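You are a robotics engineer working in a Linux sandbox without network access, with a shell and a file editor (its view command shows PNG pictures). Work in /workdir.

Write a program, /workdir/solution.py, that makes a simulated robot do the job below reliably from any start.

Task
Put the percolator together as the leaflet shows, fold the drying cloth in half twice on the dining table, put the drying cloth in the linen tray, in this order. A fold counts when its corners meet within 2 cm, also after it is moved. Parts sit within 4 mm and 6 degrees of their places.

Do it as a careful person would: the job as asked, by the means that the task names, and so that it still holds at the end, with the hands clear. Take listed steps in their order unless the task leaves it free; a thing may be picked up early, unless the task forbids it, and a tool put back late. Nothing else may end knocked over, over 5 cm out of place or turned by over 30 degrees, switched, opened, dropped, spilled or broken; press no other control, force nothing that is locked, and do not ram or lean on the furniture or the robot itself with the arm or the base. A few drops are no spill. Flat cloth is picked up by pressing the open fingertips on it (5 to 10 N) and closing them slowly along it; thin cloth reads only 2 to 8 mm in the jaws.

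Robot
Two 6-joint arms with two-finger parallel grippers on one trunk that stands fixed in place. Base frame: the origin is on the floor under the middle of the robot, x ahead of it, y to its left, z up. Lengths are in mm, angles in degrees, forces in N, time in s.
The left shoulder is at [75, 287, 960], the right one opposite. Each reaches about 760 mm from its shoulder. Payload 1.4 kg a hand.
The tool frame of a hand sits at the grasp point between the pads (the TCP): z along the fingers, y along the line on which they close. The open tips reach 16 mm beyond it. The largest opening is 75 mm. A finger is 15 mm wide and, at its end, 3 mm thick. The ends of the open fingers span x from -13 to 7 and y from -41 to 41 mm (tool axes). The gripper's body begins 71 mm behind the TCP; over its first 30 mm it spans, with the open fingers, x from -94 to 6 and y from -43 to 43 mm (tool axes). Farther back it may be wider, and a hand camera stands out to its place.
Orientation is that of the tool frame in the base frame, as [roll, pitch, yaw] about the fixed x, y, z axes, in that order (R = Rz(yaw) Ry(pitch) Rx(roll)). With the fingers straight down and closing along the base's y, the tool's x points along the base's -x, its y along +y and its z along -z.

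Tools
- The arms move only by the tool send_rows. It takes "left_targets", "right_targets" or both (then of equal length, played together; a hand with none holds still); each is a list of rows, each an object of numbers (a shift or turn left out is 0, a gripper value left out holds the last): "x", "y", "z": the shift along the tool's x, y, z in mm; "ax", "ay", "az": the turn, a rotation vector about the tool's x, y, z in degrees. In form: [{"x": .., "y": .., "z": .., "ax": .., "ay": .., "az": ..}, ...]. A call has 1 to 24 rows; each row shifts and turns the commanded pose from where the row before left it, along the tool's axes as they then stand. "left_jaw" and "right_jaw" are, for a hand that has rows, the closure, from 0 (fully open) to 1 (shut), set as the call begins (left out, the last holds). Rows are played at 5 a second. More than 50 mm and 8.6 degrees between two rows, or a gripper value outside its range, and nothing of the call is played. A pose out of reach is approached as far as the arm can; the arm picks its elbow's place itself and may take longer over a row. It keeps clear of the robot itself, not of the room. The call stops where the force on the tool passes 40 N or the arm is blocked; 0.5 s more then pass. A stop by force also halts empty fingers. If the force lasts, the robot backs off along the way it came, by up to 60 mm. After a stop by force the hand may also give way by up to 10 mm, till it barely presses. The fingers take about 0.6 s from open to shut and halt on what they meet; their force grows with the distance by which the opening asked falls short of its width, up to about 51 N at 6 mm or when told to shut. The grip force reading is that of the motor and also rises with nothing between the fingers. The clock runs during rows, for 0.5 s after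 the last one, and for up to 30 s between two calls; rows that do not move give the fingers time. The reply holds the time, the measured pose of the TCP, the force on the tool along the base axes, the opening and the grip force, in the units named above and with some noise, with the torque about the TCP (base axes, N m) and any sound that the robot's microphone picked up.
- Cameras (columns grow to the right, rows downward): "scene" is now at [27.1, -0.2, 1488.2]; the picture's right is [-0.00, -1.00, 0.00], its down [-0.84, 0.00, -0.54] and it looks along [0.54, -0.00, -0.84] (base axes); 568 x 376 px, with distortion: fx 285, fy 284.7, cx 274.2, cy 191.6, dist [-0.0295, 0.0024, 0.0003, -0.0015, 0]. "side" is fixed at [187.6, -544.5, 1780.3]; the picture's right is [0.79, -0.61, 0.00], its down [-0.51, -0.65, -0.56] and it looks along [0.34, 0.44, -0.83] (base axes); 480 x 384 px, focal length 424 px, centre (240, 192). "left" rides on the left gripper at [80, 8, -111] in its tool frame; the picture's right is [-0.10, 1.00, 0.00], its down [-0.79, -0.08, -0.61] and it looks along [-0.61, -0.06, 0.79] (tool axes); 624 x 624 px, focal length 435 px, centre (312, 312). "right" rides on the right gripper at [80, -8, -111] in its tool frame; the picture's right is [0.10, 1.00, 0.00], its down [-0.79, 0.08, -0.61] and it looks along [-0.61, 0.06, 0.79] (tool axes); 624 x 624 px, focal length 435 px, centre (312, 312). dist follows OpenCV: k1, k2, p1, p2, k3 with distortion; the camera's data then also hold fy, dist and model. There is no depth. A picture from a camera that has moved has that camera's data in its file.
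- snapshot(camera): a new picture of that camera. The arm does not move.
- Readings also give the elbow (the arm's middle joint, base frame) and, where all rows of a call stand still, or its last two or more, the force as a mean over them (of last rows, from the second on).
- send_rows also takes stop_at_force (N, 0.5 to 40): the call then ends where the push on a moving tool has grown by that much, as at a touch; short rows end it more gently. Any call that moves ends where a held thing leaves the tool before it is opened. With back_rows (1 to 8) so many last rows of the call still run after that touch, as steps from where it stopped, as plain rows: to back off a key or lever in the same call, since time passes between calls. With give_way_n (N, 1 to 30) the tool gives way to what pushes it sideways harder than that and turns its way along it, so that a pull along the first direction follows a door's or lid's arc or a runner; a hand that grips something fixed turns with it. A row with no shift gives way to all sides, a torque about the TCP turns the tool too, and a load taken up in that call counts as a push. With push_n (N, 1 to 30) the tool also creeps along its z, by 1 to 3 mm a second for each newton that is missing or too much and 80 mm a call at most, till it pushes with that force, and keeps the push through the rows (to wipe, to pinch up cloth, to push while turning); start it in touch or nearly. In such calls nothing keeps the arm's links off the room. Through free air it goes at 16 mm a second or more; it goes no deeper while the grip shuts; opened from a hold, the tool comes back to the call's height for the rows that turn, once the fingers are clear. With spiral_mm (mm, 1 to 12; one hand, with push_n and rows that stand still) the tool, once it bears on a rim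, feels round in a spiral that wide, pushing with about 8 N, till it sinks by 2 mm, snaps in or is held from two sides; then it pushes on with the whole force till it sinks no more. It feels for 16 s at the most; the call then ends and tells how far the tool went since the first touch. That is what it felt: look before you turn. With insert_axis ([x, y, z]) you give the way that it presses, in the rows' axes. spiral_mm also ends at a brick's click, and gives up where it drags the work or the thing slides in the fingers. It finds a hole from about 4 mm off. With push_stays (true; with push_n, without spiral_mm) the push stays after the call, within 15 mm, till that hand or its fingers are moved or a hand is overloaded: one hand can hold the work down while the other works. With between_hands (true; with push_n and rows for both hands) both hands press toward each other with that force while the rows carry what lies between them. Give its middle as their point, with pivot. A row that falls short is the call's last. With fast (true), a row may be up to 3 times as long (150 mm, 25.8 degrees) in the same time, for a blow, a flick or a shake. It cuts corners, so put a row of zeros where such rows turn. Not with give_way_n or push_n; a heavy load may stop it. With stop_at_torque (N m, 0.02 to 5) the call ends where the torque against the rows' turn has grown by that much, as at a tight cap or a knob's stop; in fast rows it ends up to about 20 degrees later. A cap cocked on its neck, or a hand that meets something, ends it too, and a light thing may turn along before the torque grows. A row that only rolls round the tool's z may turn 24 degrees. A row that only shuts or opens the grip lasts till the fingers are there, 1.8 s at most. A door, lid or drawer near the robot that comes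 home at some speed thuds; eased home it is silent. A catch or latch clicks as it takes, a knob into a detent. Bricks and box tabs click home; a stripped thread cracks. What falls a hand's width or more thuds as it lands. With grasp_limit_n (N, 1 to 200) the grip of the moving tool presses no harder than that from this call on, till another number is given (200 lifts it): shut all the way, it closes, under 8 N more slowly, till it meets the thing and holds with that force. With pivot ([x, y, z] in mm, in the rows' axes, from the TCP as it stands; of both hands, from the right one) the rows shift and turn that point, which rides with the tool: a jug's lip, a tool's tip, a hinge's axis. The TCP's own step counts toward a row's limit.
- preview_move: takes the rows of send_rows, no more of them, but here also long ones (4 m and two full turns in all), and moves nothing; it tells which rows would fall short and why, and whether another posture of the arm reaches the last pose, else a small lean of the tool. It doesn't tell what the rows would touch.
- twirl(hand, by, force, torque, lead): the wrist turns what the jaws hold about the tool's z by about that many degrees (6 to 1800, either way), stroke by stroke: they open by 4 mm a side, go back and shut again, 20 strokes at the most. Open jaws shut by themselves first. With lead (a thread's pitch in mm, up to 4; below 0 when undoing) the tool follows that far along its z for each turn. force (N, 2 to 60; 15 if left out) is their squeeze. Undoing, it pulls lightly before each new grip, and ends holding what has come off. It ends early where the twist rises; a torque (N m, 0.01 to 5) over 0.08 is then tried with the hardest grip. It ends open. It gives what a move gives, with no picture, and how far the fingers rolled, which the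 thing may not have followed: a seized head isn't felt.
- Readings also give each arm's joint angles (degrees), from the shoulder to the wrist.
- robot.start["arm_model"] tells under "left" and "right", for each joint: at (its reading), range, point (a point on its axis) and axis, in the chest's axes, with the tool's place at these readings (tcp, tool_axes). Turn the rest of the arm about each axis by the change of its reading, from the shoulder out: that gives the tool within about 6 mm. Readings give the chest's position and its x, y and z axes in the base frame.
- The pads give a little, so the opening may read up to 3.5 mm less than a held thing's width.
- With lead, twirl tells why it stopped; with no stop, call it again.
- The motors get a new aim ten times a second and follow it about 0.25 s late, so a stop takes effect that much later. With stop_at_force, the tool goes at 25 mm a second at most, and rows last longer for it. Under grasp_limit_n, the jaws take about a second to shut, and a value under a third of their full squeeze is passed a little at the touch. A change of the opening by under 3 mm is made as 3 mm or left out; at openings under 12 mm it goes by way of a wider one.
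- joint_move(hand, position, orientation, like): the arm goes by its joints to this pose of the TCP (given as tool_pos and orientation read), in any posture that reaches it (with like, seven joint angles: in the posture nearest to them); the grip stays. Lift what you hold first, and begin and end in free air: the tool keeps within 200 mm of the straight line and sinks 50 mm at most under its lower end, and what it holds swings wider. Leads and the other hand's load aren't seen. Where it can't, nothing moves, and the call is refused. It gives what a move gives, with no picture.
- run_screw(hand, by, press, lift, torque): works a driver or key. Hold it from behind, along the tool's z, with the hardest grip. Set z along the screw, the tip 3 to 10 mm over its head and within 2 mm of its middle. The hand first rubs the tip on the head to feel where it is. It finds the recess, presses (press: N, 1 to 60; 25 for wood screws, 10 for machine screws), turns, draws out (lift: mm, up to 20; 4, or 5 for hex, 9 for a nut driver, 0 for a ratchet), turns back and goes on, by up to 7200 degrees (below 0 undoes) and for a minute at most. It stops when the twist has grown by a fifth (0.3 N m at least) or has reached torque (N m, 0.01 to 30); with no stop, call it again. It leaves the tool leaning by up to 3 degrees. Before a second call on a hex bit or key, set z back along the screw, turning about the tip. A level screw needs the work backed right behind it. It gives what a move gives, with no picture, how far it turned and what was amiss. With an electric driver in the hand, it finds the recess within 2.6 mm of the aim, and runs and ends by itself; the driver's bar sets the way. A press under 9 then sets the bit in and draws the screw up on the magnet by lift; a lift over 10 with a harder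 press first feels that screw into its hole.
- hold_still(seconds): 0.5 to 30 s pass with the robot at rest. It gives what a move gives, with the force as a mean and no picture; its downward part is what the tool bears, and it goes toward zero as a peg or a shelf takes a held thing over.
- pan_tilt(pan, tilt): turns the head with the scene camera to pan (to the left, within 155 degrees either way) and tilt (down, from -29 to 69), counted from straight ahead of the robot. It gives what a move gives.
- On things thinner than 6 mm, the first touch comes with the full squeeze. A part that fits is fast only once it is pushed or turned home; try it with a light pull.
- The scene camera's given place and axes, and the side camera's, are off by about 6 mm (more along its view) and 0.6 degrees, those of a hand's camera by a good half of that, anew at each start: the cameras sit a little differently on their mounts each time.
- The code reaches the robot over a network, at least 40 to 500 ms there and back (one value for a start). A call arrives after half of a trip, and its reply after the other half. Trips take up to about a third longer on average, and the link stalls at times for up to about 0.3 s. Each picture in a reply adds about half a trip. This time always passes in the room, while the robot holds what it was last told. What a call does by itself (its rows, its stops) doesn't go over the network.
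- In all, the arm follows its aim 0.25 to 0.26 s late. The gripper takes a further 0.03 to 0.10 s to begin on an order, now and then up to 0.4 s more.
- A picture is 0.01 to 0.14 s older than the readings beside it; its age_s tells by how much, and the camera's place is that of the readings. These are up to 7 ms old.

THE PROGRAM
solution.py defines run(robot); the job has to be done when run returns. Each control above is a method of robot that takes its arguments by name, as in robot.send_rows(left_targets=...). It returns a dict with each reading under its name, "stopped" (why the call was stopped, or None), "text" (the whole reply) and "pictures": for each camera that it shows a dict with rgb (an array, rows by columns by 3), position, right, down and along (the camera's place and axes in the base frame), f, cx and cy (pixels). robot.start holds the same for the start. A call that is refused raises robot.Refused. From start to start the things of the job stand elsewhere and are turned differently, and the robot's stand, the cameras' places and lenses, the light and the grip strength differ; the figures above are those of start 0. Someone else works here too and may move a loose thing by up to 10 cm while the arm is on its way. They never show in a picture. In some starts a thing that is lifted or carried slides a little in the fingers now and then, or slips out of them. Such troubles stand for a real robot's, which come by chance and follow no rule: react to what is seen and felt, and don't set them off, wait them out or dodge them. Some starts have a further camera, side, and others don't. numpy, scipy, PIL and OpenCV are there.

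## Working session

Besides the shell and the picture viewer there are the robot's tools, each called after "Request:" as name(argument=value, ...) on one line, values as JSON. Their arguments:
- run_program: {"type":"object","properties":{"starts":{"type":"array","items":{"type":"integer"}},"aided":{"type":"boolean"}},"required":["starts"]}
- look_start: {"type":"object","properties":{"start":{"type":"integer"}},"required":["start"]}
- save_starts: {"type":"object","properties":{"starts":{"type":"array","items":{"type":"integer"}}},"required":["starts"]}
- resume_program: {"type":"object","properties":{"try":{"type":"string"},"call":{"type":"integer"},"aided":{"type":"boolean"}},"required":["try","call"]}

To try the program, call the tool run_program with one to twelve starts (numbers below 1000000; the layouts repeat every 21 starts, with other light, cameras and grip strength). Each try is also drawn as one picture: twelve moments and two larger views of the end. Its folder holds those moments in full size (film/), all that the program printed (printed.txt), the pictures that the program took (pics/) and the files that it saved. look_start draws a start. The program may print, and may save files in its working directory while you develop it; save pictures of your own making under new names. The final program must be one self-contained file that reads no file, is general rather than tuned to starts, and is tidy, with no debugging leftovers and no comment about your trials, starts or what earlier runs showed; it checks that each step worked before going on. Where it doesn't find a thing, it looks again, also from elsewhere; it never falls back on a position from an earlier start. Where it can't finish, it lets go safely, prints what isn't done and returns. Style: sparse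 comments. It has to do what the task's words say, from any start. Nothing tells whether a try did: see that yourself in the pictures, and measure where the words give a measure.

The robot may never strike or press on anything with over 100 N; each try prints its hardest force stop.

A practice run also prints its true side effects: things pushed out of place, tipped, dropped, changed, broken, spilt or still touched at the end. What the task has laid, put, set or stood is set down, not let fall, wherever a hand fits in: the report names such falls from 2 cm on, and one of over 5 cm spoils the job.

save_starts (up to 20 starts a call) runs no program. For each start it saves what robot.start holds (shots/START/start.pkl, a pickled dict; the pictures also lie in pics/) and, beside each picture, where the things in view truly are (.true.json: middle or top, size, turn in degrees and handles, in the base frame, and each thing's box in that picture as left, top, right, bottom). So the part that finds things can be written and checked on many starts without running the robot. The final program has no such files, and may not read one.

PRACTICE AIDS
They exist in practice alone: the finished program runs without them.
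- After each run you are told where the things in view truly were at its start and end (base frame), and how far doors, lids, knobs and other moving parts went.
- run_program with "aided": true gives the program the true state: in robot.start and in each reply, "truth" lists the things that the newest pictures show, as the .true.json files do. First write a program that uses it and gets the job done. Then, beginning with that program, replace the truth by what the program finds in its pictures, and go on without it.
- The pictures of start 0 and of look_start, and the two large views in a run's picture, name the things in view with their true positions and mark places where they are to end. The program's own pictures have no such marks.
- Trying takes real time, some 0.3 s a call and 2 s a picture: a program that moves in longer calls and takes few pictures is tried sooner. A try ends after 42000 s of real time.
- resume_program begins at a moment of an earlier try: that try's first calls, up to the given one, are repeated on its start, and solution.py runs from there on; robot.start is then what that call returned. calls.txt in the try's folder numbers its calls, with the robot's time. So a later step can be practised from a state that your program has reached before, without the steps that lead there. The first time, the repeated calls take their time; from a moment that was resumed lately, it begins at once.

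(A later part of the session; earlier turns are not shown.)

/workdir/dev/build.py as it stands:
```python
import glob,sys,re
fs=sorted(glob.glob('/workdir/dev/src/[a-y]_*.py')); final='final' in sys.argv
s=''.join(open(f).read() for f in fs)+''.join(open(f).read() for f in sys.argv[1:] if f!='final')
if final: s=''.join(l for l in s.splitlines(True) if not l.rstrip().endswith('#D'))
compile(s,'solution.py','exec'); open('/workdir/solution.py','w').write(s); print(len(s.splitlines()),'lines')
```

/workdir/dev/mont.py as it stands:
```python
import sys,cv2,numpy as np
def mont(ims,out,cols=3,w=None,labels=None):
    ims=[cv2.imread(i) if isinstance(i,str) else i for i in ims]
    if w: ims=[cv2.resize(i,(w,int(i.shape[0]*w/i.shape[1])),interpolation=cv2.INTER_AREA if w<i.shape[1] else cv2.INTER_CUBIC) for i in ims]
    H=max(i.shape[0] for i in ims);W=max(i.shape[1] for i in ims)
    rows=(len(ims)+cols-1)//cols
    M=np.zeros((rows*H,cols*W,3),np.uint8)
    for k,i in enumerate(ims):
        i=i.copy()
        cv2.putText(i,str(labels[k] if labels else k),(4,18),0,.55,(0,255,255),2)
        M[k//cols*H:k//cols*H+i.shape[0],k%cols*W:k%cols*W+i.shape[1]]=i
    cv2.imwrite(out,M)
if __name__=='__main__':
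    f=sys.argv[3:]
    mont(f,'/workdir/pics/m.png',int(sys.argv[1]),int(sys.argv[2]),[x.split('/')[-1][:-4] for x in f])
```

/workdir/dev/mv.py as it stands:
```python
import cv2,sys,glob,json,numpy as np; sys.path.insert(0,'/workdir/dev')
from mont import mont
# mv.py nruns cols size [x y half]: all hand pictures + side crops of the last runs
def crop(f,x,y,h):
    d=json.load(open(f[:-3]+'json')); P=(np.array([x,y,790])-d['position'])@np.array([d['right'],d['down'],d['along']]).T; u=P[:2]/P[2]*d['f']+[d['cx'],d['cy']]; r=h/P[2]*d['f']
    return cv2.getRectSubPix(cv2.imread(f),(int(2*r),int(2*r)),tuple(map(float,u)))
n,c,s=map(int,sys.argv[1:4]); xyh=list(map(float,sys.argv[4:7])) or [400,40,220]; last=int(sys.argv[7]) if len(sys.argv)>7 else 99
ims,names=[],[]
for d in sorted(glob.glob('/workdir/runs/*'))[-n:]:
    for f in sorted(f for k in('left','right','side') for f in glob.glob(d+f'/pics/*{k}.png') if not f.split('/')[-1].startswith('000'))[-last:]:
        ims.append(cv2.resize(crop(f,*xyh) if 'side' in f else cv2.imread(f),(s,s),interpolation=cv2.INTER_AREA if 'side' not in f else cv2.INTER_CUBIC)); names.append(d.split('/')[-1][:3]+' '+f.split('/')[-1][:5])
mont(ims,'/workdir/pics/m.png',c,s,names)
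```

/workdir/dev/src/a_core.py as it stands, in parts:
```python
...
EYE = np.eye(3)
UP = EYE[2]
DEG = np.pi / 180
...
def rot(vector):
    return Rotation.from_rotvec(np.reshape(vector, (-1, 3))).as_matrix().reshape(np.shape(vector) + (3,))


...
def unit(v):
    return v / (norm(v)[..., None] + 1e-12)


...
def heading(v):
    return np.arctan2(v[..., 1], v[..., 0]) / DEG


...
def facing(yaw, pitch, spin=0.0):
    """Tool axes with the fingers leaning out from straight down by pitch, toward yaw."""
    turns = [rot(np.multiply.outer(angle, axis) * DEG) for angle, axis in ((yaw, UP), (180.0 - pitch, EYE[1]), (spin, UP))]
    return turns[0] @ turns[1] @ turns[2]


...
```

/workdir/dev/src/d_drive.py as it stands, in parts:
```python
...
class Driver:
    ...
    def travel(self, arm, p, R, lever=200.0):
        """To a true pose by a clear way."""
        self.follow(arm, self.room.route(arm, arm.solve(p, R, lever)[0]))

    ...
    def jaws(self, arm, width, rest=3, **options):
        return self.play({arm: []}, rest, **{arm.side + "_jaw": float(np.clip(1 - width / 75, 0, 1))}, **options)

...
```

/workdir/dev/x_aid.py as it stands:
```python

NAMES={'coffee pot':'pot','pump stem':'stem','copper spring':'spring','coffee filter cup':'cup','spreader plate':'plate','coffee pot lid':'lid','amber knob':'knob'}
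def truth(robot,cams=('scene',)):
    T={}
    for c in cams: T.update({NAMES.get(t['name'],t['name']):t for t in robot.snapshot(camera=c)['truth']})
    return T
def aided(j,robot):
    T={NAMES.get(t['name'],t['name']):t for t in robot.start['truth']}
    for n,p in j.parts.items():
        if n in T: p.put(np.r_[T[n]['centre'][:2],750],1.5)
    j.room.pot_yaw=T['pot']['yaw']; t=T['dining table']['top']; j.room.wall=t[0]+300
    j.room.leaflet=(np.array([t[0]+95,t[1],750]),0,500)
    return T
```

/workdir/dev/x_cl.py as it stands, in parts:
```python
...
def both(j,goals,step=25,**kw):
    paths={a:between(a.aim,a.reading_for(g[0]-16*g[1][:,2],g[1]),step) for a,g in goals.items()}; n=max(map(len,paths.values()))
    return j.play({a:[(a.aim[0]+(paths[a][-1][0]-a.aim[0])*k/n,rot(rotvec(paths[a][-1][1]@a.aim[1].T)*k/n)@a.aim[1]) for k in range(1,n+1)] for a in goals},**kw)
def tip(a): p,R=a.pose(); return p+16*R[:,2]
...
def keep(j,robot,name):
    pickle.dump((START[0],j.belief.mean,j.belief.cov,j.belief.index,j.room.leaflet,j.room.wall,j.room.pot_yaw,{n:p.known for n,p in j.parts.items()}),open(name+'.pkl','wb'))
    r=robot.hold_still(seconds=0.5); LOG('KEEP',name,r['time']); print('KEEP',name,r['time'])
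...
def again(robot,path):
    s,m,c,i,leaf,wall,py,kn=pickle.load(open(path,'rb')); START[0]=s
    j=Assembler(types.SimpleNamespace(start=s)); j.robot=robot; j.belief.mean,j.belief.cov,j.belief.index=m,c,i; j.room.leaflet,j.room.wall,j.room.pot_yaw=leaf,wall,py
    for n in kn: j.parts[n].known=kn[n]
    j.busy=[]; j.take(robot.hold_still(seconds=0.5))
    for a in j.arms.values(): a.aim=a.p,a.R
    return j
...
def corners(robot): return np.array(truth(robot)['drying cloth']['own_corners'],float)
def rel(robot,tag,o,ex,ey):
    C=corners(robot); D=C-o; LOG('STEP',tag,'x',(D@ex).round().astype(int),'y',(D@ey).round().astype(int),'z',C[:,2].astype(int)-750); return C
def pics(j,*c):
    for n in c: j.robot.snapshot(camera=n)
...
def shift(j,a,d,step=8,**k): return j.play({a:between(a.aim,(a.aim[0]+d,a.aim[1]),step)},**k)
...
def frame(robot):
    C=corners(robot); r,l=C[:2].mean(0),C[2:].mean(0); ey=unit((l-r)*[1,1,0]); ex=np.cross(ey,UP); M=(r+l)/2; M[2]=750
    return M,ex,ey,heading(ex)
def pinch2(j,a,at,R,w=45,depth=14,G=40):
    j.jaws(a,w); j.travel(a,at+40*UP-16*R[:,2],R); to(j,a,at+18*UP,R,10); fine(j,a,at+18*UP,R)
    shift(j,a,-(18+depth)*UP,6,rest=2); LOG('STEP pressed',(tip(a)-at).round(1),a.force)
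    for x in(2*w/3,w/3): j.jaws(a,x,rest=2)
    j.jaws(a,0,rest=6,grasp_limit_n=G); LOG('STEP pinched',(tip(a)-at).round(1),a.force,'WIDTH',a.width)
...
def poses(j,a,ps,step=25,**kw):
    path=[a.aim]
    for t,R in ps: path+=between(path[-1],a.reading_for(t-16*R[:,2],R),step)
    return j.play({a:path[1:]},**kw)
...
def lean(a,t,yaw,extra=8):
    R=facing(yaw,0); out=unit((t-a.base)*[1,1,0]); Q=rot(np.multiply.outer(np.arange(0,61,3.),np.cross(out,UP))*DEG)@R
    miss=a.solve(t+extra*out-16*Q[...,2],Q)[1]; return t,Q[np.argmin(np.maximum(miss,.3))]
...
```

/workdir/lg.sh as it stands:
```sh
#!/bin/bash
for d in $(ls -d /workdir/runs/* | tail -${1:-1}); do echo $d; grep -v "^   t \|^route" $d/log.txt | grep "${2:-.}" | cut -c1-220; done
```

View /workdir/pics/m.png

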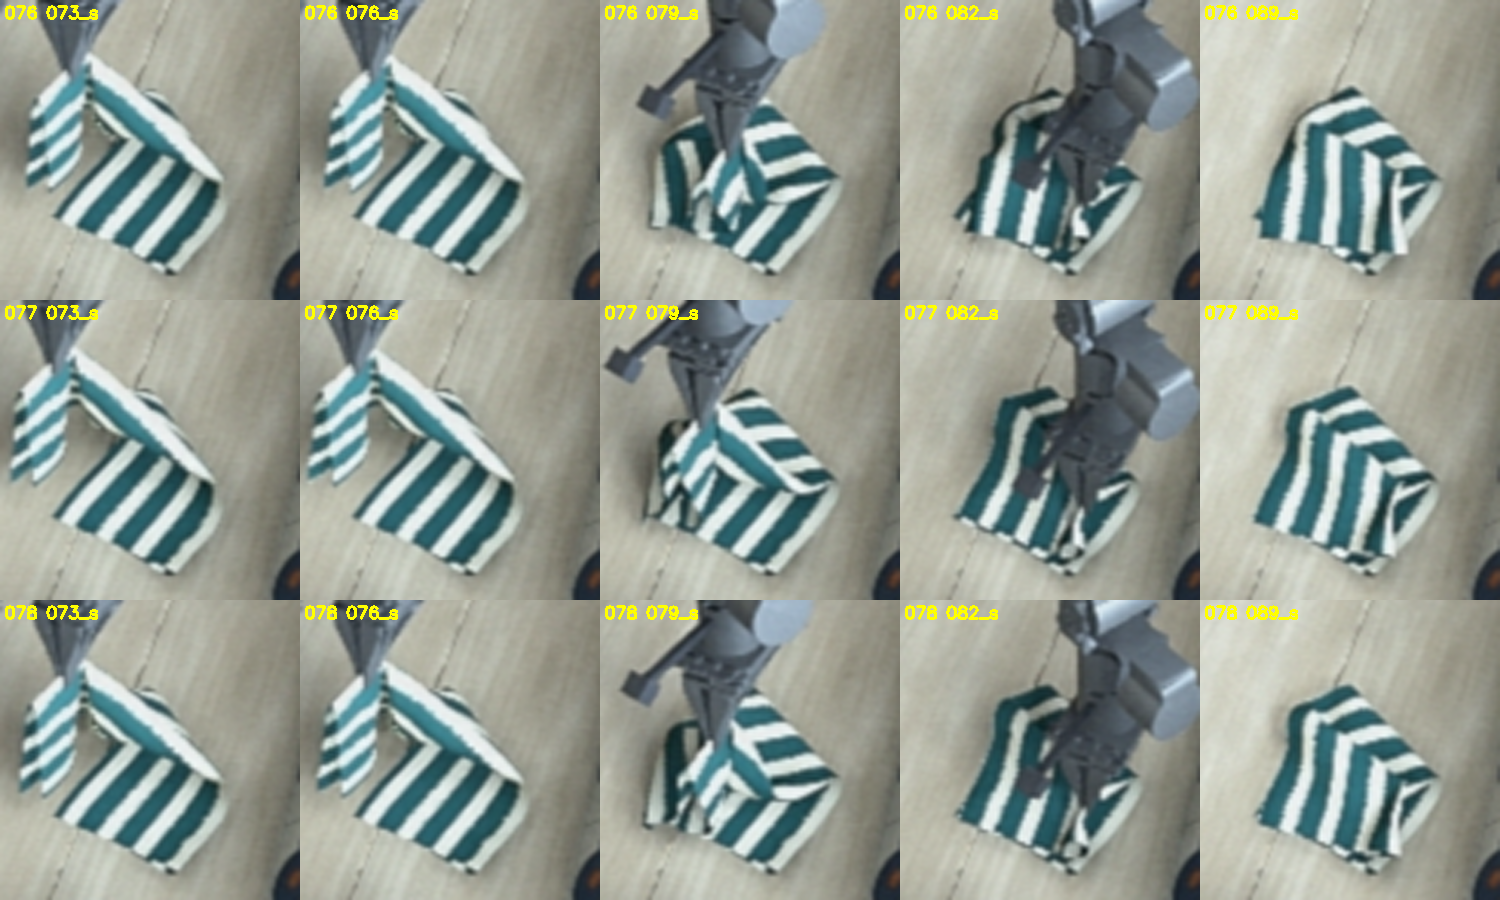

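```bash
cd /workdir
cat >> dev/x_cl.py <<'E'
def fold1n(j,robot,C,w=62,inset=45,pull=3,crease=345,dy=30):
    L,Rr=j.left,j.right
    C=C[np.argsort(C[:,0])]; near=C[:2][np.argsort(C[:2,1])]; far=C[2:][np.argsort(C[2:,1])]
    mid=(near+far)/2; ey=unit(mid[1]-mid[0]); ex=np.cross(ey,UP); yaw=heading(ex)
    at={L:mid[1]-inset*ey,Rr:mid[0]+inset*ey}
    for a in(L,Rr): pinch2(j,a,at[a],facing(yaw+90,0),w,depth=16)
    at={a:np.r_[tip(a)[:2],750]+pull*ey*-a.mirror for a in at}; c0=(at[L]+at[Rr])/2
    d=EYE[0]; E=np.array([crease,c0[1]+dy,750])
    for c,k in((c0+70*UP,0),(c0+140*UP,0),(E+170*d+140*UP,-yaw),(E+100*d+105*UP,-yaw),(E+9*UP,-yaw)):
        Z=rot(UP*k*DEG); both(j,{a:lean(a,c+Z@(at[a]-c0),yaw+k+90) for a in at})
    j.jaws(Rr,19,rest=5); shift(j,Rr,50*UP,20); j.travel(Rr,np.array([250,-400,1000.]),facing(0,10))
E
cat > dev/x21.py <<'E'
def run(robot):
    j=again(robot,'/workdir/runs/013_start2/flat.pkl'); L=j.left; fold1n(j,robot,corners(robot)); M,ex,ey,yaw=frame(robot); rel(robot,('held',*M.round(),*tip(j.left).round()),M,ex,ey); keep(j,robot,'held'); pics(j,'side')
    t=np.r_[tip(L)[:2],750]
    for x,y,z,w in [[10,0,100,80],[40,0,175,20],[70,-20,180,-50],[85,-40,175,-100]]:
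        poses(j,L,[lean(L,t+[x,y,z],w)]); rel(robot,(x,y,z,w,L.width),np.r_[tip(L)[:2],750],EYE[0],EYE[1]); pics(j,'side')
    keep(j,robot,'turned')
E
python3 dev/build.py dev/x_aid.py dev/x_cl.py dev/x21.py
```

```text
1162 lines
```

Request:
resume_program(try="013_start2", call=17, aided=true)

```text
start 2: the program ran to its end; ended at 81 s after 45 calls; force stops 0; side effects: drying towel is still touched; picture: runs/079_start2/film.png
truly, at the start (base frame, mm): coffee pot middle [456.0, -267.0, 807.0], turned -1.0 degrees; pump stem middle [338.0, -400.0, 815.0], turned 165.0 degrees; copper spring middle [645.0, -360.0, 760.0], turned 36.0 degrees; coffee filter cup middle [234.0, -426.0, 770.0], turned -76.0 degrees; spreader plate middle [266.0, -219.0, 757.0], turned 1.0 degrees; coffee pot lid middle [470.0, -401.0, 773.0], turned -155.0 degrees; amber knob middle [236.0, -337.0, 765.0], turned 2.0 degrees; drying cloth middle [375.0, 41.0, 751.0], its own corners [[226.0, -164.0, 751.0], [508.0, -166.0, 751.0], [517.0, 237.0, 751.0], [235.0, 239.0, 751.0]], 100% lying open; dining table top [471.0, 30.0, 750.0], turned -90.0 degrees; linen tray top [417.0, 411.0, 757.0], turned -99.0 degrees; leaflet middle [666.0, 38.0, 883.0], turned -87.0 degrees
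truly, at the end (base frame, mm): coffee pot middle [456.0, -267.0, 807.0], turned -1.0 degrees; pump stem middle [338.0, -400.0, 815.0], turned 165.0 degrees; copper spring middle [645.0, -360.0, 760.0], turned 36.0 degrees; coffee filter cup middle [234.0, -426.0, 770.0], turned -76.0 degrees; spreader plate middle [266.0, -219.0, 757.0], turned 1.0 degrees; coffee pot lid middle [470.0, -401.0, 773.0], turned -155.0 degrees; amber knob middle [236.0, -337.0, 765.0], turned 2.0 degrees; drying cloth middle [411.0, 128.0, 808.0], its own corners [[431.0, -25.0, 751.0], [438.0, -16.0, 753.0], [430.0, 128.0, 810.0], [458.0, 126.0, 803.0]], 27% lying open; dining table top [471.0, 30.0, 750.0], turned -90.0 degrees; linen tray top [417.0, 411.0, 757.0], turned -99.0 degrees; leaflet middle [666.0, 38.0, 883.0], turned -87.0 degrees; linen tray middle [417.0, 411.0, 765.0], turned -99.0 degrees
KEEP held 69.3
KEEP turned 80.6
```

```bash
cd /workdir; ./lg.sh 1 "SHORT\|STEP\|RESULT\|KEEP"; grep hold_still runs/079*/calls.txt; python3 dev/mv.py 1 5 340 420 100 230 5
```

```text
/workdir/runs/079_start2
STEP pressed [ 1.4 -0.   0.5] [-1.5  2.5 13.3]
STEP pinched [ 3.7 -7.1  0.2] [-1.7  1.5 13.2] WIDTH 2.1
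STEP pressed [1.6 0.6 0.3] [-1.2  0.4  6.8]
STEP pinched [ 3.  -0.6 -0.1] [-0.3 -0.3  8.8] WIDTH 2.1
STEP held 465.0 66.0 750.0 349.0 219.0 762.0 x [-3  3 -1  1] y [-205 -197  205  197] z [1 3 1 1]
KEEP held 69.3
STEP 10 0 100 80 2.1 x [ 96 102  32  37] y [-328 -319   67   61] z [1 3 2 1]
STEP 40 0 175 20 2.1 x [57 62 55 45] y [-254 -244   -7   24] z [ 1  3 62 51]
STEP 70 -20 180 -50 2.1 x [14 21 39 52] y [-226 -217  -41  -21] z [ 1  3 68 59]
STEP 85 -40 175 -100 2.1 x [-3  4 -4 24] y [-206 -197  -53  -54] z [ 1  3 60 53]
KEEP turned 80.6
17 19.9 s hold_still
18 21.0 s hold_still
48 69.3 s hold_still
62 80.6 s hold_still
```

View /workdir/pics/m.png

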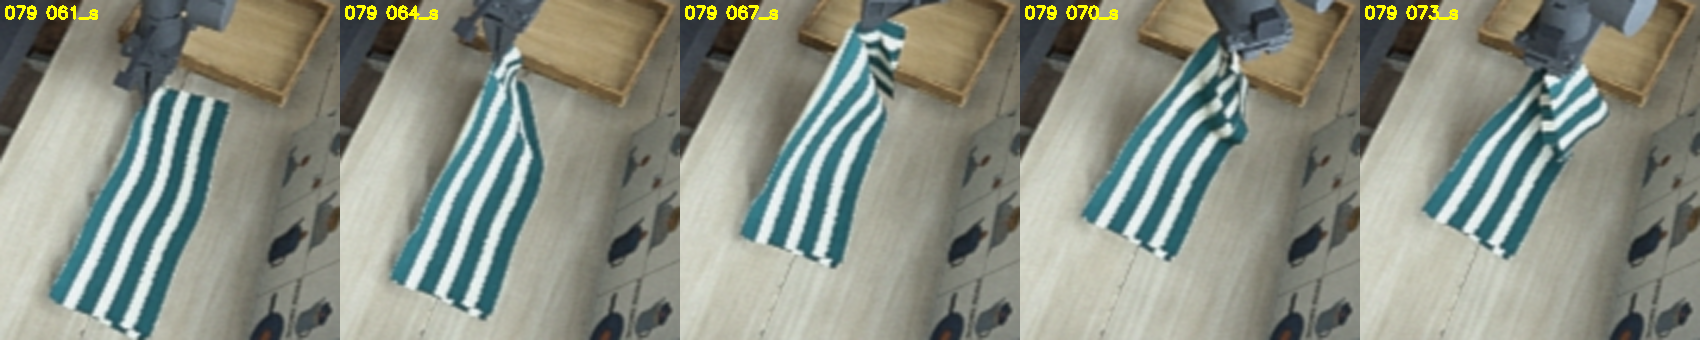

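```bash
cd /workdir; cat dev/src/b_vision.py; cat dev/src/f_assemble.py
```

```text
class Shape:
    """A body of revolution: its section (radius, height), the corners that show as rims, the sides as outlines."""

    GRAIN = 4

    def __init__(self, section, rims, sides):
        self.section, self.rims, self.sides = np.array(section, float), rims, sides
        self.radius, self.height = self.section.max(0)
        solid = np.zeros((int(self.height + 20) * self.GRAIN, int(self.radius + 10) * self.GRAIN), np.uint8)
        cv2.fillPoly(solid, [np.int32((self.section + [0, 10]) * self.GRAIN * 16)], 1, shift=4)
        self.field = np.float32(distance_transform_edt(1 - solid) - distance_transform_edt(solid)) / self.GRAIN

    def distance(self, points):
        r, z = np.hypot(points[..., 0], points[..., 1]), points[..., 2] + 10
        column = np.minimum(r * self.GRAIN + 0.5, self.field.shape[1] - 1).astype(int)
        row = np.clip(z * self.GRAIN + 0.5, 0, len(self.field) - 1).astype(int)
        return self.field[row, column] + np.maximum(np.hypot(r - column / self.GRAIN, z - row / self.GRAIN) - 0.2, 0)

    def edges(self, eye, step):
        """Points and tangents of the edges for a camera at eye."""
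        reach, toward = np.hypot(eye[0], eye[1]) + 1e-6, np.arctan2(eye[1], eye[0])
        slopes, found = np.diff(self.section, axis=0), []
        for k in self.rims:
            r, z = self.section[abs(k)]
            angles = np.linspace(0, 2 * np.pi, max(12, int(2 * np.pi * r / step)), endpoint=False)
            if k < 0:
                lit = [dz * (reach * np.cos(angles - toward) - r) - dr * (eye[2] - z) for dr, dz in slopes[-k - 1:-k + 1]]
                angles = angles[lit[0] * lit[1] < 0]
            found += [(r, z, a, 0, 0, 1) for a in angles]
        for k in self.sides:
            (r, z), (dr, dz) = self.section[k], slopes[k]
            graze, count = (r + dr / dz * (eye[2] - z)) / reach, max(1, int(np.hypot(dr, dz) / step))
            if abs(graze) < 1:
                found += [(r + t * dr, z + t * dz, toward + side * np.arccos(graze), dr, dz, 0)
                          for t in (np.arange(count) + 0.5) / count for side in (-1, 1)]
        r, z, a, dr, dz, da = np.array(found).T
        c, s = np.cos(a), np.sin(a)
        return np.c_[r * c, r * s, z], unit(np.c_[dr * c - da * s, dr * s + da * c, dz])

    def hides(self, points, eye):
        rays, middle, size = unit(eye - points), UP * self.height / 2, np.hypot(self.radius, self.height / 2)
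        along = ((middle - points) * rays).sum(1)
        near = (norm(points + along[:, None] * rays - middle) < size) & (along > -size) & (along < norm(eye - points))
        steps = np.maximum(along[near, None] + np.arange(-size, size, 1.2), 0.9)
        near[near] = (self.distance(points[near, None] + steps[..., None] * rays[near, None]) < -0.3).any(1)
        return near


SHAPES = {
    "pot": Shape([(0, 0), (46.9, 0), (46.9, 114.8), (43.8, 114.8), (43.8, 4), (0, 4)], [1, 2, 3], [1]),
    "stem": Shape([(0, 0), (41.4, 0), (41.4, 3.2), (4.8, 11.5), (4.8, 46.5), (10.9, 46.5), (10.9, 50.4), (4.8, 50.4),
                   (4.8, 126.5), (3.5, 131), (0, 131)], [1, 2, 5, 6, 9], [2, 3, 5, 7, 8]),
    "spring": Shape([(6.2, 0), (8.6, 0), (8.6, 20), (6.2, 20), (6.2, 0)], [1, 2, 3], [1]),
    "cup": Shape([(5.3, 0), (29, 0), (29, 39.9), (25.95, 39.9), (25.95, 3), (8.7, 3), (8.7, 38), (5.3, 38), (5.3, 0)],
                 [1, 2, 3, 6, 7], [1]),
    "plate": Shape([(5.3, 0), (29.5, 0), (29.5, 2.7), (11, 2.7), (11, 14), (5.3, 14), (5.3, 0)], [1, 2, 3, 4, 5], [3]),
    "lid": Shape([(39, 0), (42.2, 0), (42.2, 7), (47.9, 7), (47.9, 9.2), (14.5, 32.4), (14.5, 45.8), (9.8, 45.8),
                  (9.8, 33), (0, 33), (0, 30), (12, 30), (39, 11)], [1, 3, 4, 5, 6, 7], [1, 4, 5]),
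    "knob": Shape([(0, 0), (9.2, 0), (9.2, 8.15), (14.1, 8.15), (14.85, 16.9), (12.6, 23.6), (7.2, 30), (0, 30)],
                  [1, 3, -4, -5, -6], [1, 3, 4, 5]),
}


class Part:
    """One part of the percolator, lying in the room or riding in a hand."""

    def __init__(self, name, belief):
        self.name, self.belief, self.shape = name, belief, SHAPES[name]
        self.holder, self.frame, self.pivot, self.known = None, EYE, 0.0, False
        belief.reset(name, 0, np.ones(5))

    def put(self, place, spread, rise=0.1, tilt=0.03):
        self.holder, self.frame, self.pivot, self.known = None, EYE, 0.0, True
        self.belief.reset(self.name, np.r_[place, 0, 0], [spread, spread, rise, tilt * DEG, tilt * DEG])

    def attach(self, arm):
        (p, R), (tool_p, tool_R) = self.pose(), arm.pose()
        R = R @ rot(UP * heading(-tool_R[:, 1] @ R) * DEG + UP * np.pi / 2)
        self.holder, self.frame, self.pivot = arm, tool_R.T @ R, (tool_p - p) @ R[:, 2]
        place = (p - tool_p) @ R + UP * self.pivot
        self.belief.reset(self.name, [place[0], 0, place[2], 0, 0], [2, 0.7, 1.5, 1.5 * DEG, 3 * DEG])

    def anchor(self):
        p, R = self.holder.pose() if self.holder else (np.zeros(3), EYE)
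        return p + R @ self.frame @ self.belief[self.name][:3], R @ self.frame

    def pose(self):
        p, R = self.anchor()
        R = R @ rot(np.r_[self.belief[self.name][3:], 0])
        return p - self.pivot * R[:, 2], R

    def at(self, height=0.0):
        p, R = self.pose()
        return p + height * R[:, 2]

    def twist(self):
        own = self.belief.place(self.name, twists(*self.anchor())[:, :5])
        return own + self.holder.twist() if self.holder else own

    def edges(self, eye, step):
        return self.shape.edges(eye, step)

    def hides(self, points, eye):
        p, R = self.pose()
        return self.shape.hides((points - p) @ R, (eye - p) @ R)


class Fingers:
    """The fingers as a camera sees them; y counts outward from a finger's inner face."""

    LINES = [
        (1, [(5.37, 2.32, 16), (5.2, 5.01, 1.75), (5.49, 7.26, -12.1), (5.59, 15.14, -31.31), (5.63, 24.36, -53.47)]),
        (1, [(4.52, -0.07, 15.33), (-4.97, -0.1, 15.29)]),
        (1, [(-6.53, -0.09, 14.44), (-13.73, -0.08, 6.82), (-19.43, -0.02, 0.46), (-28.02, 0.44, -9.86),
             (-39.26, 1.16, -22.54), (-49.12, 0.83, -39.35)]),
        (-1, [(5.45, 2.66, 16), (5.35, 5.24, 2.3), (5.51, 7.76, -12.33), (5.57, 14.37, -28.24), (5.57, 22.08, -46.59)]),
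        (-1, [(4.47, 0.28, 15.17), (-5.03, 0.26, 15.15)]),
        (-1, [(-6.02, 0.2, 14.03), (-13.03, 0.23, 6.59), (-18.71, 0.31, 0.54), (-26.8, 0.77, -9.66)]),
    ]
    DEPTHS = [-70, -57, -45, -31, -22, -12, 0, 14, 16]
    THICKNESS = [26, 26, 21, 15, 11.5, 7.5, 5.3, 2.9, 2.6]
    FAR_SIDE = [-94, -94, -62, -45, -39, -30, -19.5, -6.5, -5]

    def __init__(self, arm):
        self.arm, self.name = arm, "fingers"
        self.pose, self.twist = arm.pose, arm.twist

    def edges(self, eye, step):
        points, tangents = [], []
        for side, line in self.LINES:
            line = (np.array(line) + [0, self.arm.width / 2, 0]) * [1, side * self.arm.mirror, 1]
            for a, b in zip(line, line[1:]):
                count = int(norm(b - a) / 1.5)
                points += [a + (b - a) * (k + 0.5) / count for k in range(count)]
                tangents += [b - a] * count
        return np.array(points), unit(np.array(tangents))

    def hides(self, points, eye):
        p, R = self.pose()
        points, eye = (points - p) @ R, (eye - p) @ R
        z = np.arange(17.0, -63, -1.5)
        share = (z - eye[2]) / np.maximum(points[:, 2:] - eye[2], 1e-3)
        x, y = (eye[k] + share * (points[:, k:k + 1] - eye[k]) for k in (0, 1))
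        y = np.abs(y) - self.arm.width / 2
        inside = ((y > -0.4) & (y < np.interp(z, self.DEPTHS, self.THICKNESS) + 1.5) & (x < 6.5)
                  & (x > np.interp(z, self.DEPTHS, self.FAR_SIDE) - 1.5) & (share < 1))
        return inside.any(1) | (x[:, -1] < 9)


class View:
    """One picture, with its camera's pose as it is believed to be."""

    def __init__(self, picture, name, belief, arm=None):
        self.name, self.belief, self.arm = name, belief, arm
        self.f, self.centre = picture["f"], np.array([picture["cx"], picture["cy"]]) - 0.5
        self.given, self.rgb = picture_pose(picture), np.asarray(picture["rgb"], np.uint8)
        if "dist" in picture:
            lens = np.array([[self.f, 0, self.centre[0]], [0, picture.get("fy", self.f), self.centre[1]], [0, 0, 1]])
            ideal = np.array([[self.f, 0, self.centre[0]], [0, self.f, self.centre[1]], [0, 0, 1]])
            maps = cv2.initUndistortRectifyMap(lens, np.array(picture["dist"], float), EYE, ideal,
                                               self.rgb.shape[1::-1], cv2.CV_32FC1)
            self.rgb = cv2.remap(self.rgb, *maps, cv2.INTER_CUBIC, borderMode=cv2.BORDER_REPLICATE)
        self.size = np.array(self.rgb.shape[1::-1])
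        self.image = cv2.GaussianBlur(np.sqrt(self.rgb.astype(np.float32) + 8) * 16, (0, 0), 0.7)
        self.maps = {}
        if arm:
            arm.R = self.given[1] @ arm.mount[1].T
            arm.p = self.given[0] - arm.R @ arm.mount[0]
            belief.reset(arm.side + " play", 0, arm.PLAY)
        elif name not in belief.index:
            belief.reset(name, 0, [5, 5, 8] + [0.6 * DEG] * 3)

    def pose(self):
        if self.arm:
            (p, R), error = self.arm.pose(), self.belief[self.name + " mount"]
            return p + R @ (self.arm.mount[0] + error[:3]), R @ rot(error[3:]) @ self.arm.mount[1]
        (p, R), error = self.given, self.belief[self.name]
        return p + R @ error[:3], R @ rot(error[3:])

    def twist(self):
        if self.arm:
            own = twists(self.pose()[0], self.arm.pose()[1])
            return self.arm.twist() + self.belief.place(self.name + " mount", own)
        return self.belief.place(self.name, twists(*self.pose()))

    def project(self, points):
        p, R = self.pose()
        seen = (points - p) @ R
        return seen[..., :2] / np.maximum(seen[..., 2:], 1) * self.f + self.centre

    def cast(self, pixels, height=TABLE):
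        """Where the rays through these pixels meet a level plane."""
        p, R = self.pose()
        rays = (np.asarray(pixels) - self.centre) / self.f @ R[:, :2].T + R[:, 2]
        return p + rays * (height - p[2]) / np.minimum(rays[..., 2:], -1e-3)

    def shows(self, pixels, margin=5):
        return ((pixels > margin) & (pixels < self.size - 1 - margin)).all(-1)

    def motion(self, points):
        """How the pixels of these points move per unit of twist: n x 2 x 6."""
        p, R = self.pose()
        seen = (points - p) @ R
        depth = np.maximum(seen[:, 2], 1)[:, None, None]
        shift = (R.T[:2] - seen[:, :2, None] / depth * R[:, 2]) * self.f / depth
        return np.concatenate([shift, np.cross(points[:, None], shift)], -1)

    def directions(self, blur):
        """Edge strength by doubled angle, as two channels."""
        if blur not in self.maps:
            smooth = cv2.GaussianBlur(self.image, (0, 0), min(0.6 * blur, 1.3))
            gx, gy = cv2.Sobel(smooth, -1, 1, 0) / 8, cv2.Sobel(smooth, -1, 0, 1) / 8
            xx, xy, yy = (gx * gx).mean(2), (gx * gy).mean(2), (gy * gy).mean(2)
            field = np.dstack([xx - yy, 2 * xy]) / (xx + yy + 9)[..., None]
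            self.maps[blur] = cv2.GaussianBlur(field, (0, 0), 0.6 * blur) if blur > 1.5 else field
        return self.maps[blur]

    def nearest_edges(self, pixels, normals, reach):
        """Offsets along the normals to the best edge within reach, and the edges' strength from 0 to 1."""
        steps = np.arange(-reach - 1.5, reach + 1.6, 0.5)
        line = pixels[:, None] + steps[:, None] * normals[:, None]
        sideways = normals[:, None, ::-1] * [-1.2, 1.2]
        profile = sum(sample(self.image, line + k * sideways, cv2.INTER_CUBIC) for k in (-1, 0, 1)) / 3
        slope = np.sqrt(np.square(profile[:, 2:] - profile[:, :-2]).mean(2))
        middle = slope[:, 1:-1]
        merit = ((middle > slope[:, :-2]) & (middle >= slope[:, 2:])) * middle / (middle + 8)
        best, rows = (merit * np.exp(-0.5 * (steps[2:-2] / (0.6 * reach)) ** 2)).argmax(1), np.arange(len(pixels))
        a, b, c = (slope[rows, best + k] for k in range(3))
        offsets = steps[best + 2] + np.clip(0.25 * (a - c) / np.minimum(a - 2 * b + c, -1e-6), -0.5, 0.5)
        return offsets, (merit[rows, best] > 0) * np.clip((b - 2) / 8, 0, 1)


def sample(image, pixels, how=cv2.INTER_LINEAR):
    return cv2.remap(image, pixels.astype(np.float32), None, how, borderMode=cv2.BORDER_REPLICATE)


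class Outline:
    """The edges of one body that a view should show."""

    def __init__(self, view, body, covers):
        self.view, self.body = view, body
        (p, R), eye = body.pose(), view.pose()[0]
        points, tangents = body.edges((eye - p) @ R, max(norm(eye - p) - 40, 60) * 3.2 / view.f)
        world = points @ R.T + p
        seen = view.shows(view.project(world)) & ((world - eye) @ view.pose()[1][:, 2] > 25)
        for cover in covers:
            seen[seen] = ~cover.hides(world[seen], eye)
        self.points, self.tangents = points[seen], tangents[seen]

    def projected(self):
        p, R = self.body.pose()
        world = self.points @ R.T + p
        pixels = self.view.project(world)
        along = unit(self.view.project(world + 0.1 * self.tangents @ R.T) - pixels)
        return pixels, along[:, ::-1] * [-1, 1], self.view.motion(world), self.body.twist() - self.view.twist()

    def lock(self, belief):
        """Search all poses that the belief allows, from coarse to fine, and move its mean to the best."""
        pixels, normals, motion, twist = self.projected()
        pick = slice(None, None, 1 + len(pixels) // 130)
        pixels, normals, motion = pixels[pick], normals[pick], motion[pick].reshape(-1, 6)
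        values, vectors = np.linalg.eigh(belief.cov)
        root = vectors * np.sqrt(np.maximum(values, 0))
        u, s, vt = np.linalg.svd(motion @ twist @ root, full_matrices=False)
        modes, spread = (u * s)[:, :6].T.reshape(6, -1, 2), s[:6] / np.sqrt(len(pixels))
        doubled = np.c_[normals[:, 0] ** 2 - normals[:, 1] ** 2, 2 * normals.prod(1)]
        blurs = [b for b in (24, 12, 6, 3, 1.5) if np.prod(1 + 2 * np.floor(3.5 * spread / b + 0.3)) < 15000] or [24]
        best, spans = np.zeros((1, 6)), np.floor(3.5 * spread / blurs[-1] + 0.3)
        for blur in [b for b in (24, 12, 6, 3, 1.5) if b <= blurs[-1]]:
            grid = itertools.product(*(np.arange(-n, n + 1) * blur / (s + 1e-9) for n, s in zip(spans, spread)))
            tries = (best[:, None] + np.array(list(grid))).reshape(-1, 6)[:32000]
            field = sample(self.view.directions(blur), pixels + np.tensordot(tries, modes, 1))
            merit = np.einsum("tnk,nk->t", field, doubled) / len(pixels) * np.exp(-0.015 * np.square(tries).sum(1))
            best, spans = tries[np.argsort(-merit)[:20]], 1.0 * (spread > blur / 6)
        belief.mean = belief.mean + root @ vt[:6].T @ best[0]

    def measure(self, reach):
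        """Rows and misses for the filter, and the share of the edges that lie where they should."""
        pixels, normals, motion, twist = self.projected()
        offsets, strength = self.view.nearest_edges(pixels, normals, reach)
        weights = strength / np.sqrt(1 + (offsets / (0.25 * reach)) ** 2)
        weights *= np.sqrt(min(1, 30 / (np.square(weights).sum() + 1e-9))) / 0.35
        rows = np.einsum("nk,nkt->nt", normals, motion) * weights[:, None] @ twist
        return rows, offsets * weights, np.mean(np.minimum(1, 3 * strength) * (np.abs(offsets) < 0.9))


def refine(belief, prior, outlines, reaches):
    for reach in reaches:
        rows, misses, shares = zip(*(outline.measure(reach) for outline in outlines))
        belief.update(prior, np.vstack(rows), np.hstack(misses))
    return shares


def track(view, bodies, covers):
    """Fit these bodies to the picture and learn from it. Gives each body's match: None where it is out of sight."""
    belief, matches, found = view.belief, {}, []
    first = belief.save()
    for body in bodies:
        prior, outline = belief.save(), Outline(view, body, covers)
        matches[body.name] = None
        if len(outline.points) >= 16:
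            outline.lock(belief)
            outline = Outline(view, body, covers)
        if len(outline.points) >= 16:
            matches[body.name] = refine(belief, prior, [outline], (4, 3, 2, 2))[0]
        if (matches[body.name] or 0) > MATCH:
            found.append(outline)
        else:
            belief.restore(prior)
    if len(found) > 1:
        refine(belief, first, found, (2, 2))
    return matches


MATCH = 0.5


# Per part: height of the fingertips on it, its width there, and the heights above the table of its foot
# where it meets what takes it and where it is seated.
STEPS = {
    "stem": (106.0, 9.6, 114.6, 3.0),
    "spring": (6.0, 17.2, 134.0, 53.4),
    "cup": (27.0, 58.0, 134.0, 73.4),
    "plate": (5.5, 22.0, 134.0, 113.3),
    "lid": (35.0, 29.0, 114.6, 107.6),
    "knob": (10.5, 29.7, 153.4, 145.3),
}
PITCHES = np.arange(0.0, 60.0, 5.0)
SWINGS = np.arange(-100.0, 101.0, 10.0)


def grip_place(name, foot, R):
    return foot + STEPS[name][0] * UP - 15 * R[..., 2]


class Assembler(Driver):
    def stances(self, name, foot, lifts, width, wanted, skip):
        """For every pitch: the cost, yaw and gap of the best stance to hold a part on a plumb line over foot."""
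        arm = self.right
        yaws = heading(foot - arm.base) + SWINGS
        R = facing(yaws, PITCHES[:, None])
        q, miss = arm.solve(grip_place(name, foot + np.reshape(lifts, (-1, 1, 1, 1)) * UP, R), R)
        gap = self.room.clearance(arm, q, width, skip, load=False, table=20).min(0)
        cramped = np.maximum(6 - np.minimum(q - arm.limits[0], arm.limits[1] - q).min((0, -1)) / DEG, 0)
        cost = (30 * np.square(np.maximum(1 - gap / wanted, 0)) + 100 * (gap < 0) + 200 * (miss.max(0) > 0.5)
                + 0.5 * cramped + 0.05 * np.abs(SWINGS))
        best, rows = cost.argmin(1), np.arange(len(PITCHES))
        return cost[rows, best], yaws[best], gap[rows, best]

    def pick_stances(self, name, foot):
        return self.stances(name, foot, (0, 15, 40), min(STEPS[name][1] + 26, 75), 12, [self.parts[name]])

    def fit_stances(self, name):
        _, width, entry, seat = STEPS[name]
        return self.stances(name, self.parts["pot"].at(), (seat + 10 * (name == "spring"), entry, max(entry, 134) + 22),
                            width + 5, 6, [part for part in self.parts.values() if part.name != "pot"])

    def pick(self, name, yaw, pitch):
        arm, part, R = self.right, self.parts[name], facing(yaw, pitch)
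        width = STEPS[name][1]
        self.jaws(arm, min(width + 26, 75))
        self.travel(arm, grip_place(name, part.at() + 42 * UP, R), R)
        self.look(arm)
        self.glide(arm, grip_place(name, part.at() + 14 * UP, R), R, 15)
        self.look(arm)
        self.glide(arm, grip_place(name, part.at(), R), R, 10)
        self.settle(arm, grip_place(name, part.at(), R), R)
        self.look(arm, name)
        LOG("miss", (arm.pose()[0] - grip_place(name, part.at(), R)) @ rot(UP * yaw * DEG))  #D
        self.jaws(arm, 0, rest=8, grasp_limit_n=25)
        LOG("width", arm.width, self.reply["right_grip_force"])  #D
        part.attach(arm)
        arm.load = part
        LOG("in hand", self.belief[name][:3], self.belief[name][3:] / DEG, part.pivot)  #D
        self.nudge(arm, 30 * UP)
        self.look(arm, name)
        LOG("in hand", self.belief[name][:3], self.belief[name][3:] / DEG)  #D

    def goal(self, name, height):
        """Where on the axis of what takes this part its foot would be at this height over the table."""
        taker = self.parts["pot" if name in ("stem", "lid") else "lid" if name == "knob" else "stem"]
        p, R = taker.pose()
        return p + R[:, 2] * (TABLE + height - p[2]), R[:, 2]

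    def steer(self, part, height, step=20.0, **options):
        """Bring the held part onto that axis."""
        (foot, R), (goal, axis), tool = part.pose(), self.goal(part.name, height), self.right.pose()[0]
        turn = np.cross(R[:, 2], axis)
        turn *= norm(turn) > 0.7 * DEG
        return self.nudge(self.right, goal + rot(turn) @ (tool - foot) - tool, turn, step, **options)

    def offset(self, part):
        foot = part.at()
        return (foot - self.goal(part.name, foot[2] - TABLE)[0])[:2], foot[2] - TABLE

    def check(self, name):
        part = self.parts[name]
        self.belief.loosen(name, [0.15, 0.1, 0.15, 0.2 * DEG, 0.3 * DEG])
        names = {"stem": ("pot",), "lid": ("pot", "plate"), "knob": ("pot", "lid")}.get(name, ("pot", "stem"))
        matches = self.look(self.right, name, *names)
        LOG("   off", *self.offset(part), "tilt", part.pose()[1][:2, 2] / DEG, "F", self.right.force, "hand", self.belief[name][:3], self.belief[name][3:] / DEG, "rod", (self.parts["stem"].at(131) - self.parts["pot"].at()))  #D
        return matches

    def fit(self, name, yaw, pitch):
        arm, part, R = self.right, self.parts[name], facing(yaw, pitch)
        _, width, entry, seat = STEPS[name]
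        top = max(entry, 134) + 24
        self.travel(arm, grip_place(name, self.parts["pot"].at(top), R), R)
        self.check(name)
        self.steer(part, top - 4)
        self.check(name)
        for k in range(10):
            self.steer(part, entry + 3)
            self.check(name)
            if norm(self.offset(part)[0]) < 0.4 and self.offset(part)[1] < entry + 4.5:
                break
        for k in range(4):
            self.nudge(arm, -3 * UP, step=2)
            self.check(name)
        if self.offset(part)[1] > entry - 3:
            self.jaws(arm, 0, rest=5, push_n=6, spiral_mm=3, insert_axis=list(map(float, -UP @ arm.pose()[1])))
            LOG(self.reply["text"][-400:])
            self.check(name)
        for k in range(12):
            height = self.offset(part)[1]
            if height < seat + 0.7 or arm.force[2] > 7:
                break
            self.nudge(arm, -min(height - seat + 1, 15) * UP - np.r_[self.offset(part)[0], 0] * (name in ("stem", "lid")), step=5, stop_at_force=8)
            self.check(name)
        self.jaws(arm, width + 6, rest=5)
        arm.load = None
        part.put(self.goal(name, seat)[0] if name != "stem" else np.r_[part.at()[:2], TABLE + seat], 1.0, 1.0, 1.0 if name != "stem" else 0.2)
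        self.nudge(arm, (top - seat) * UP)
        self.look(arm, "pot", name)
        LOG("seated", part.at() - self.parts["pot"].at(), part.pose()[1][:2, 2] / DEG)
```

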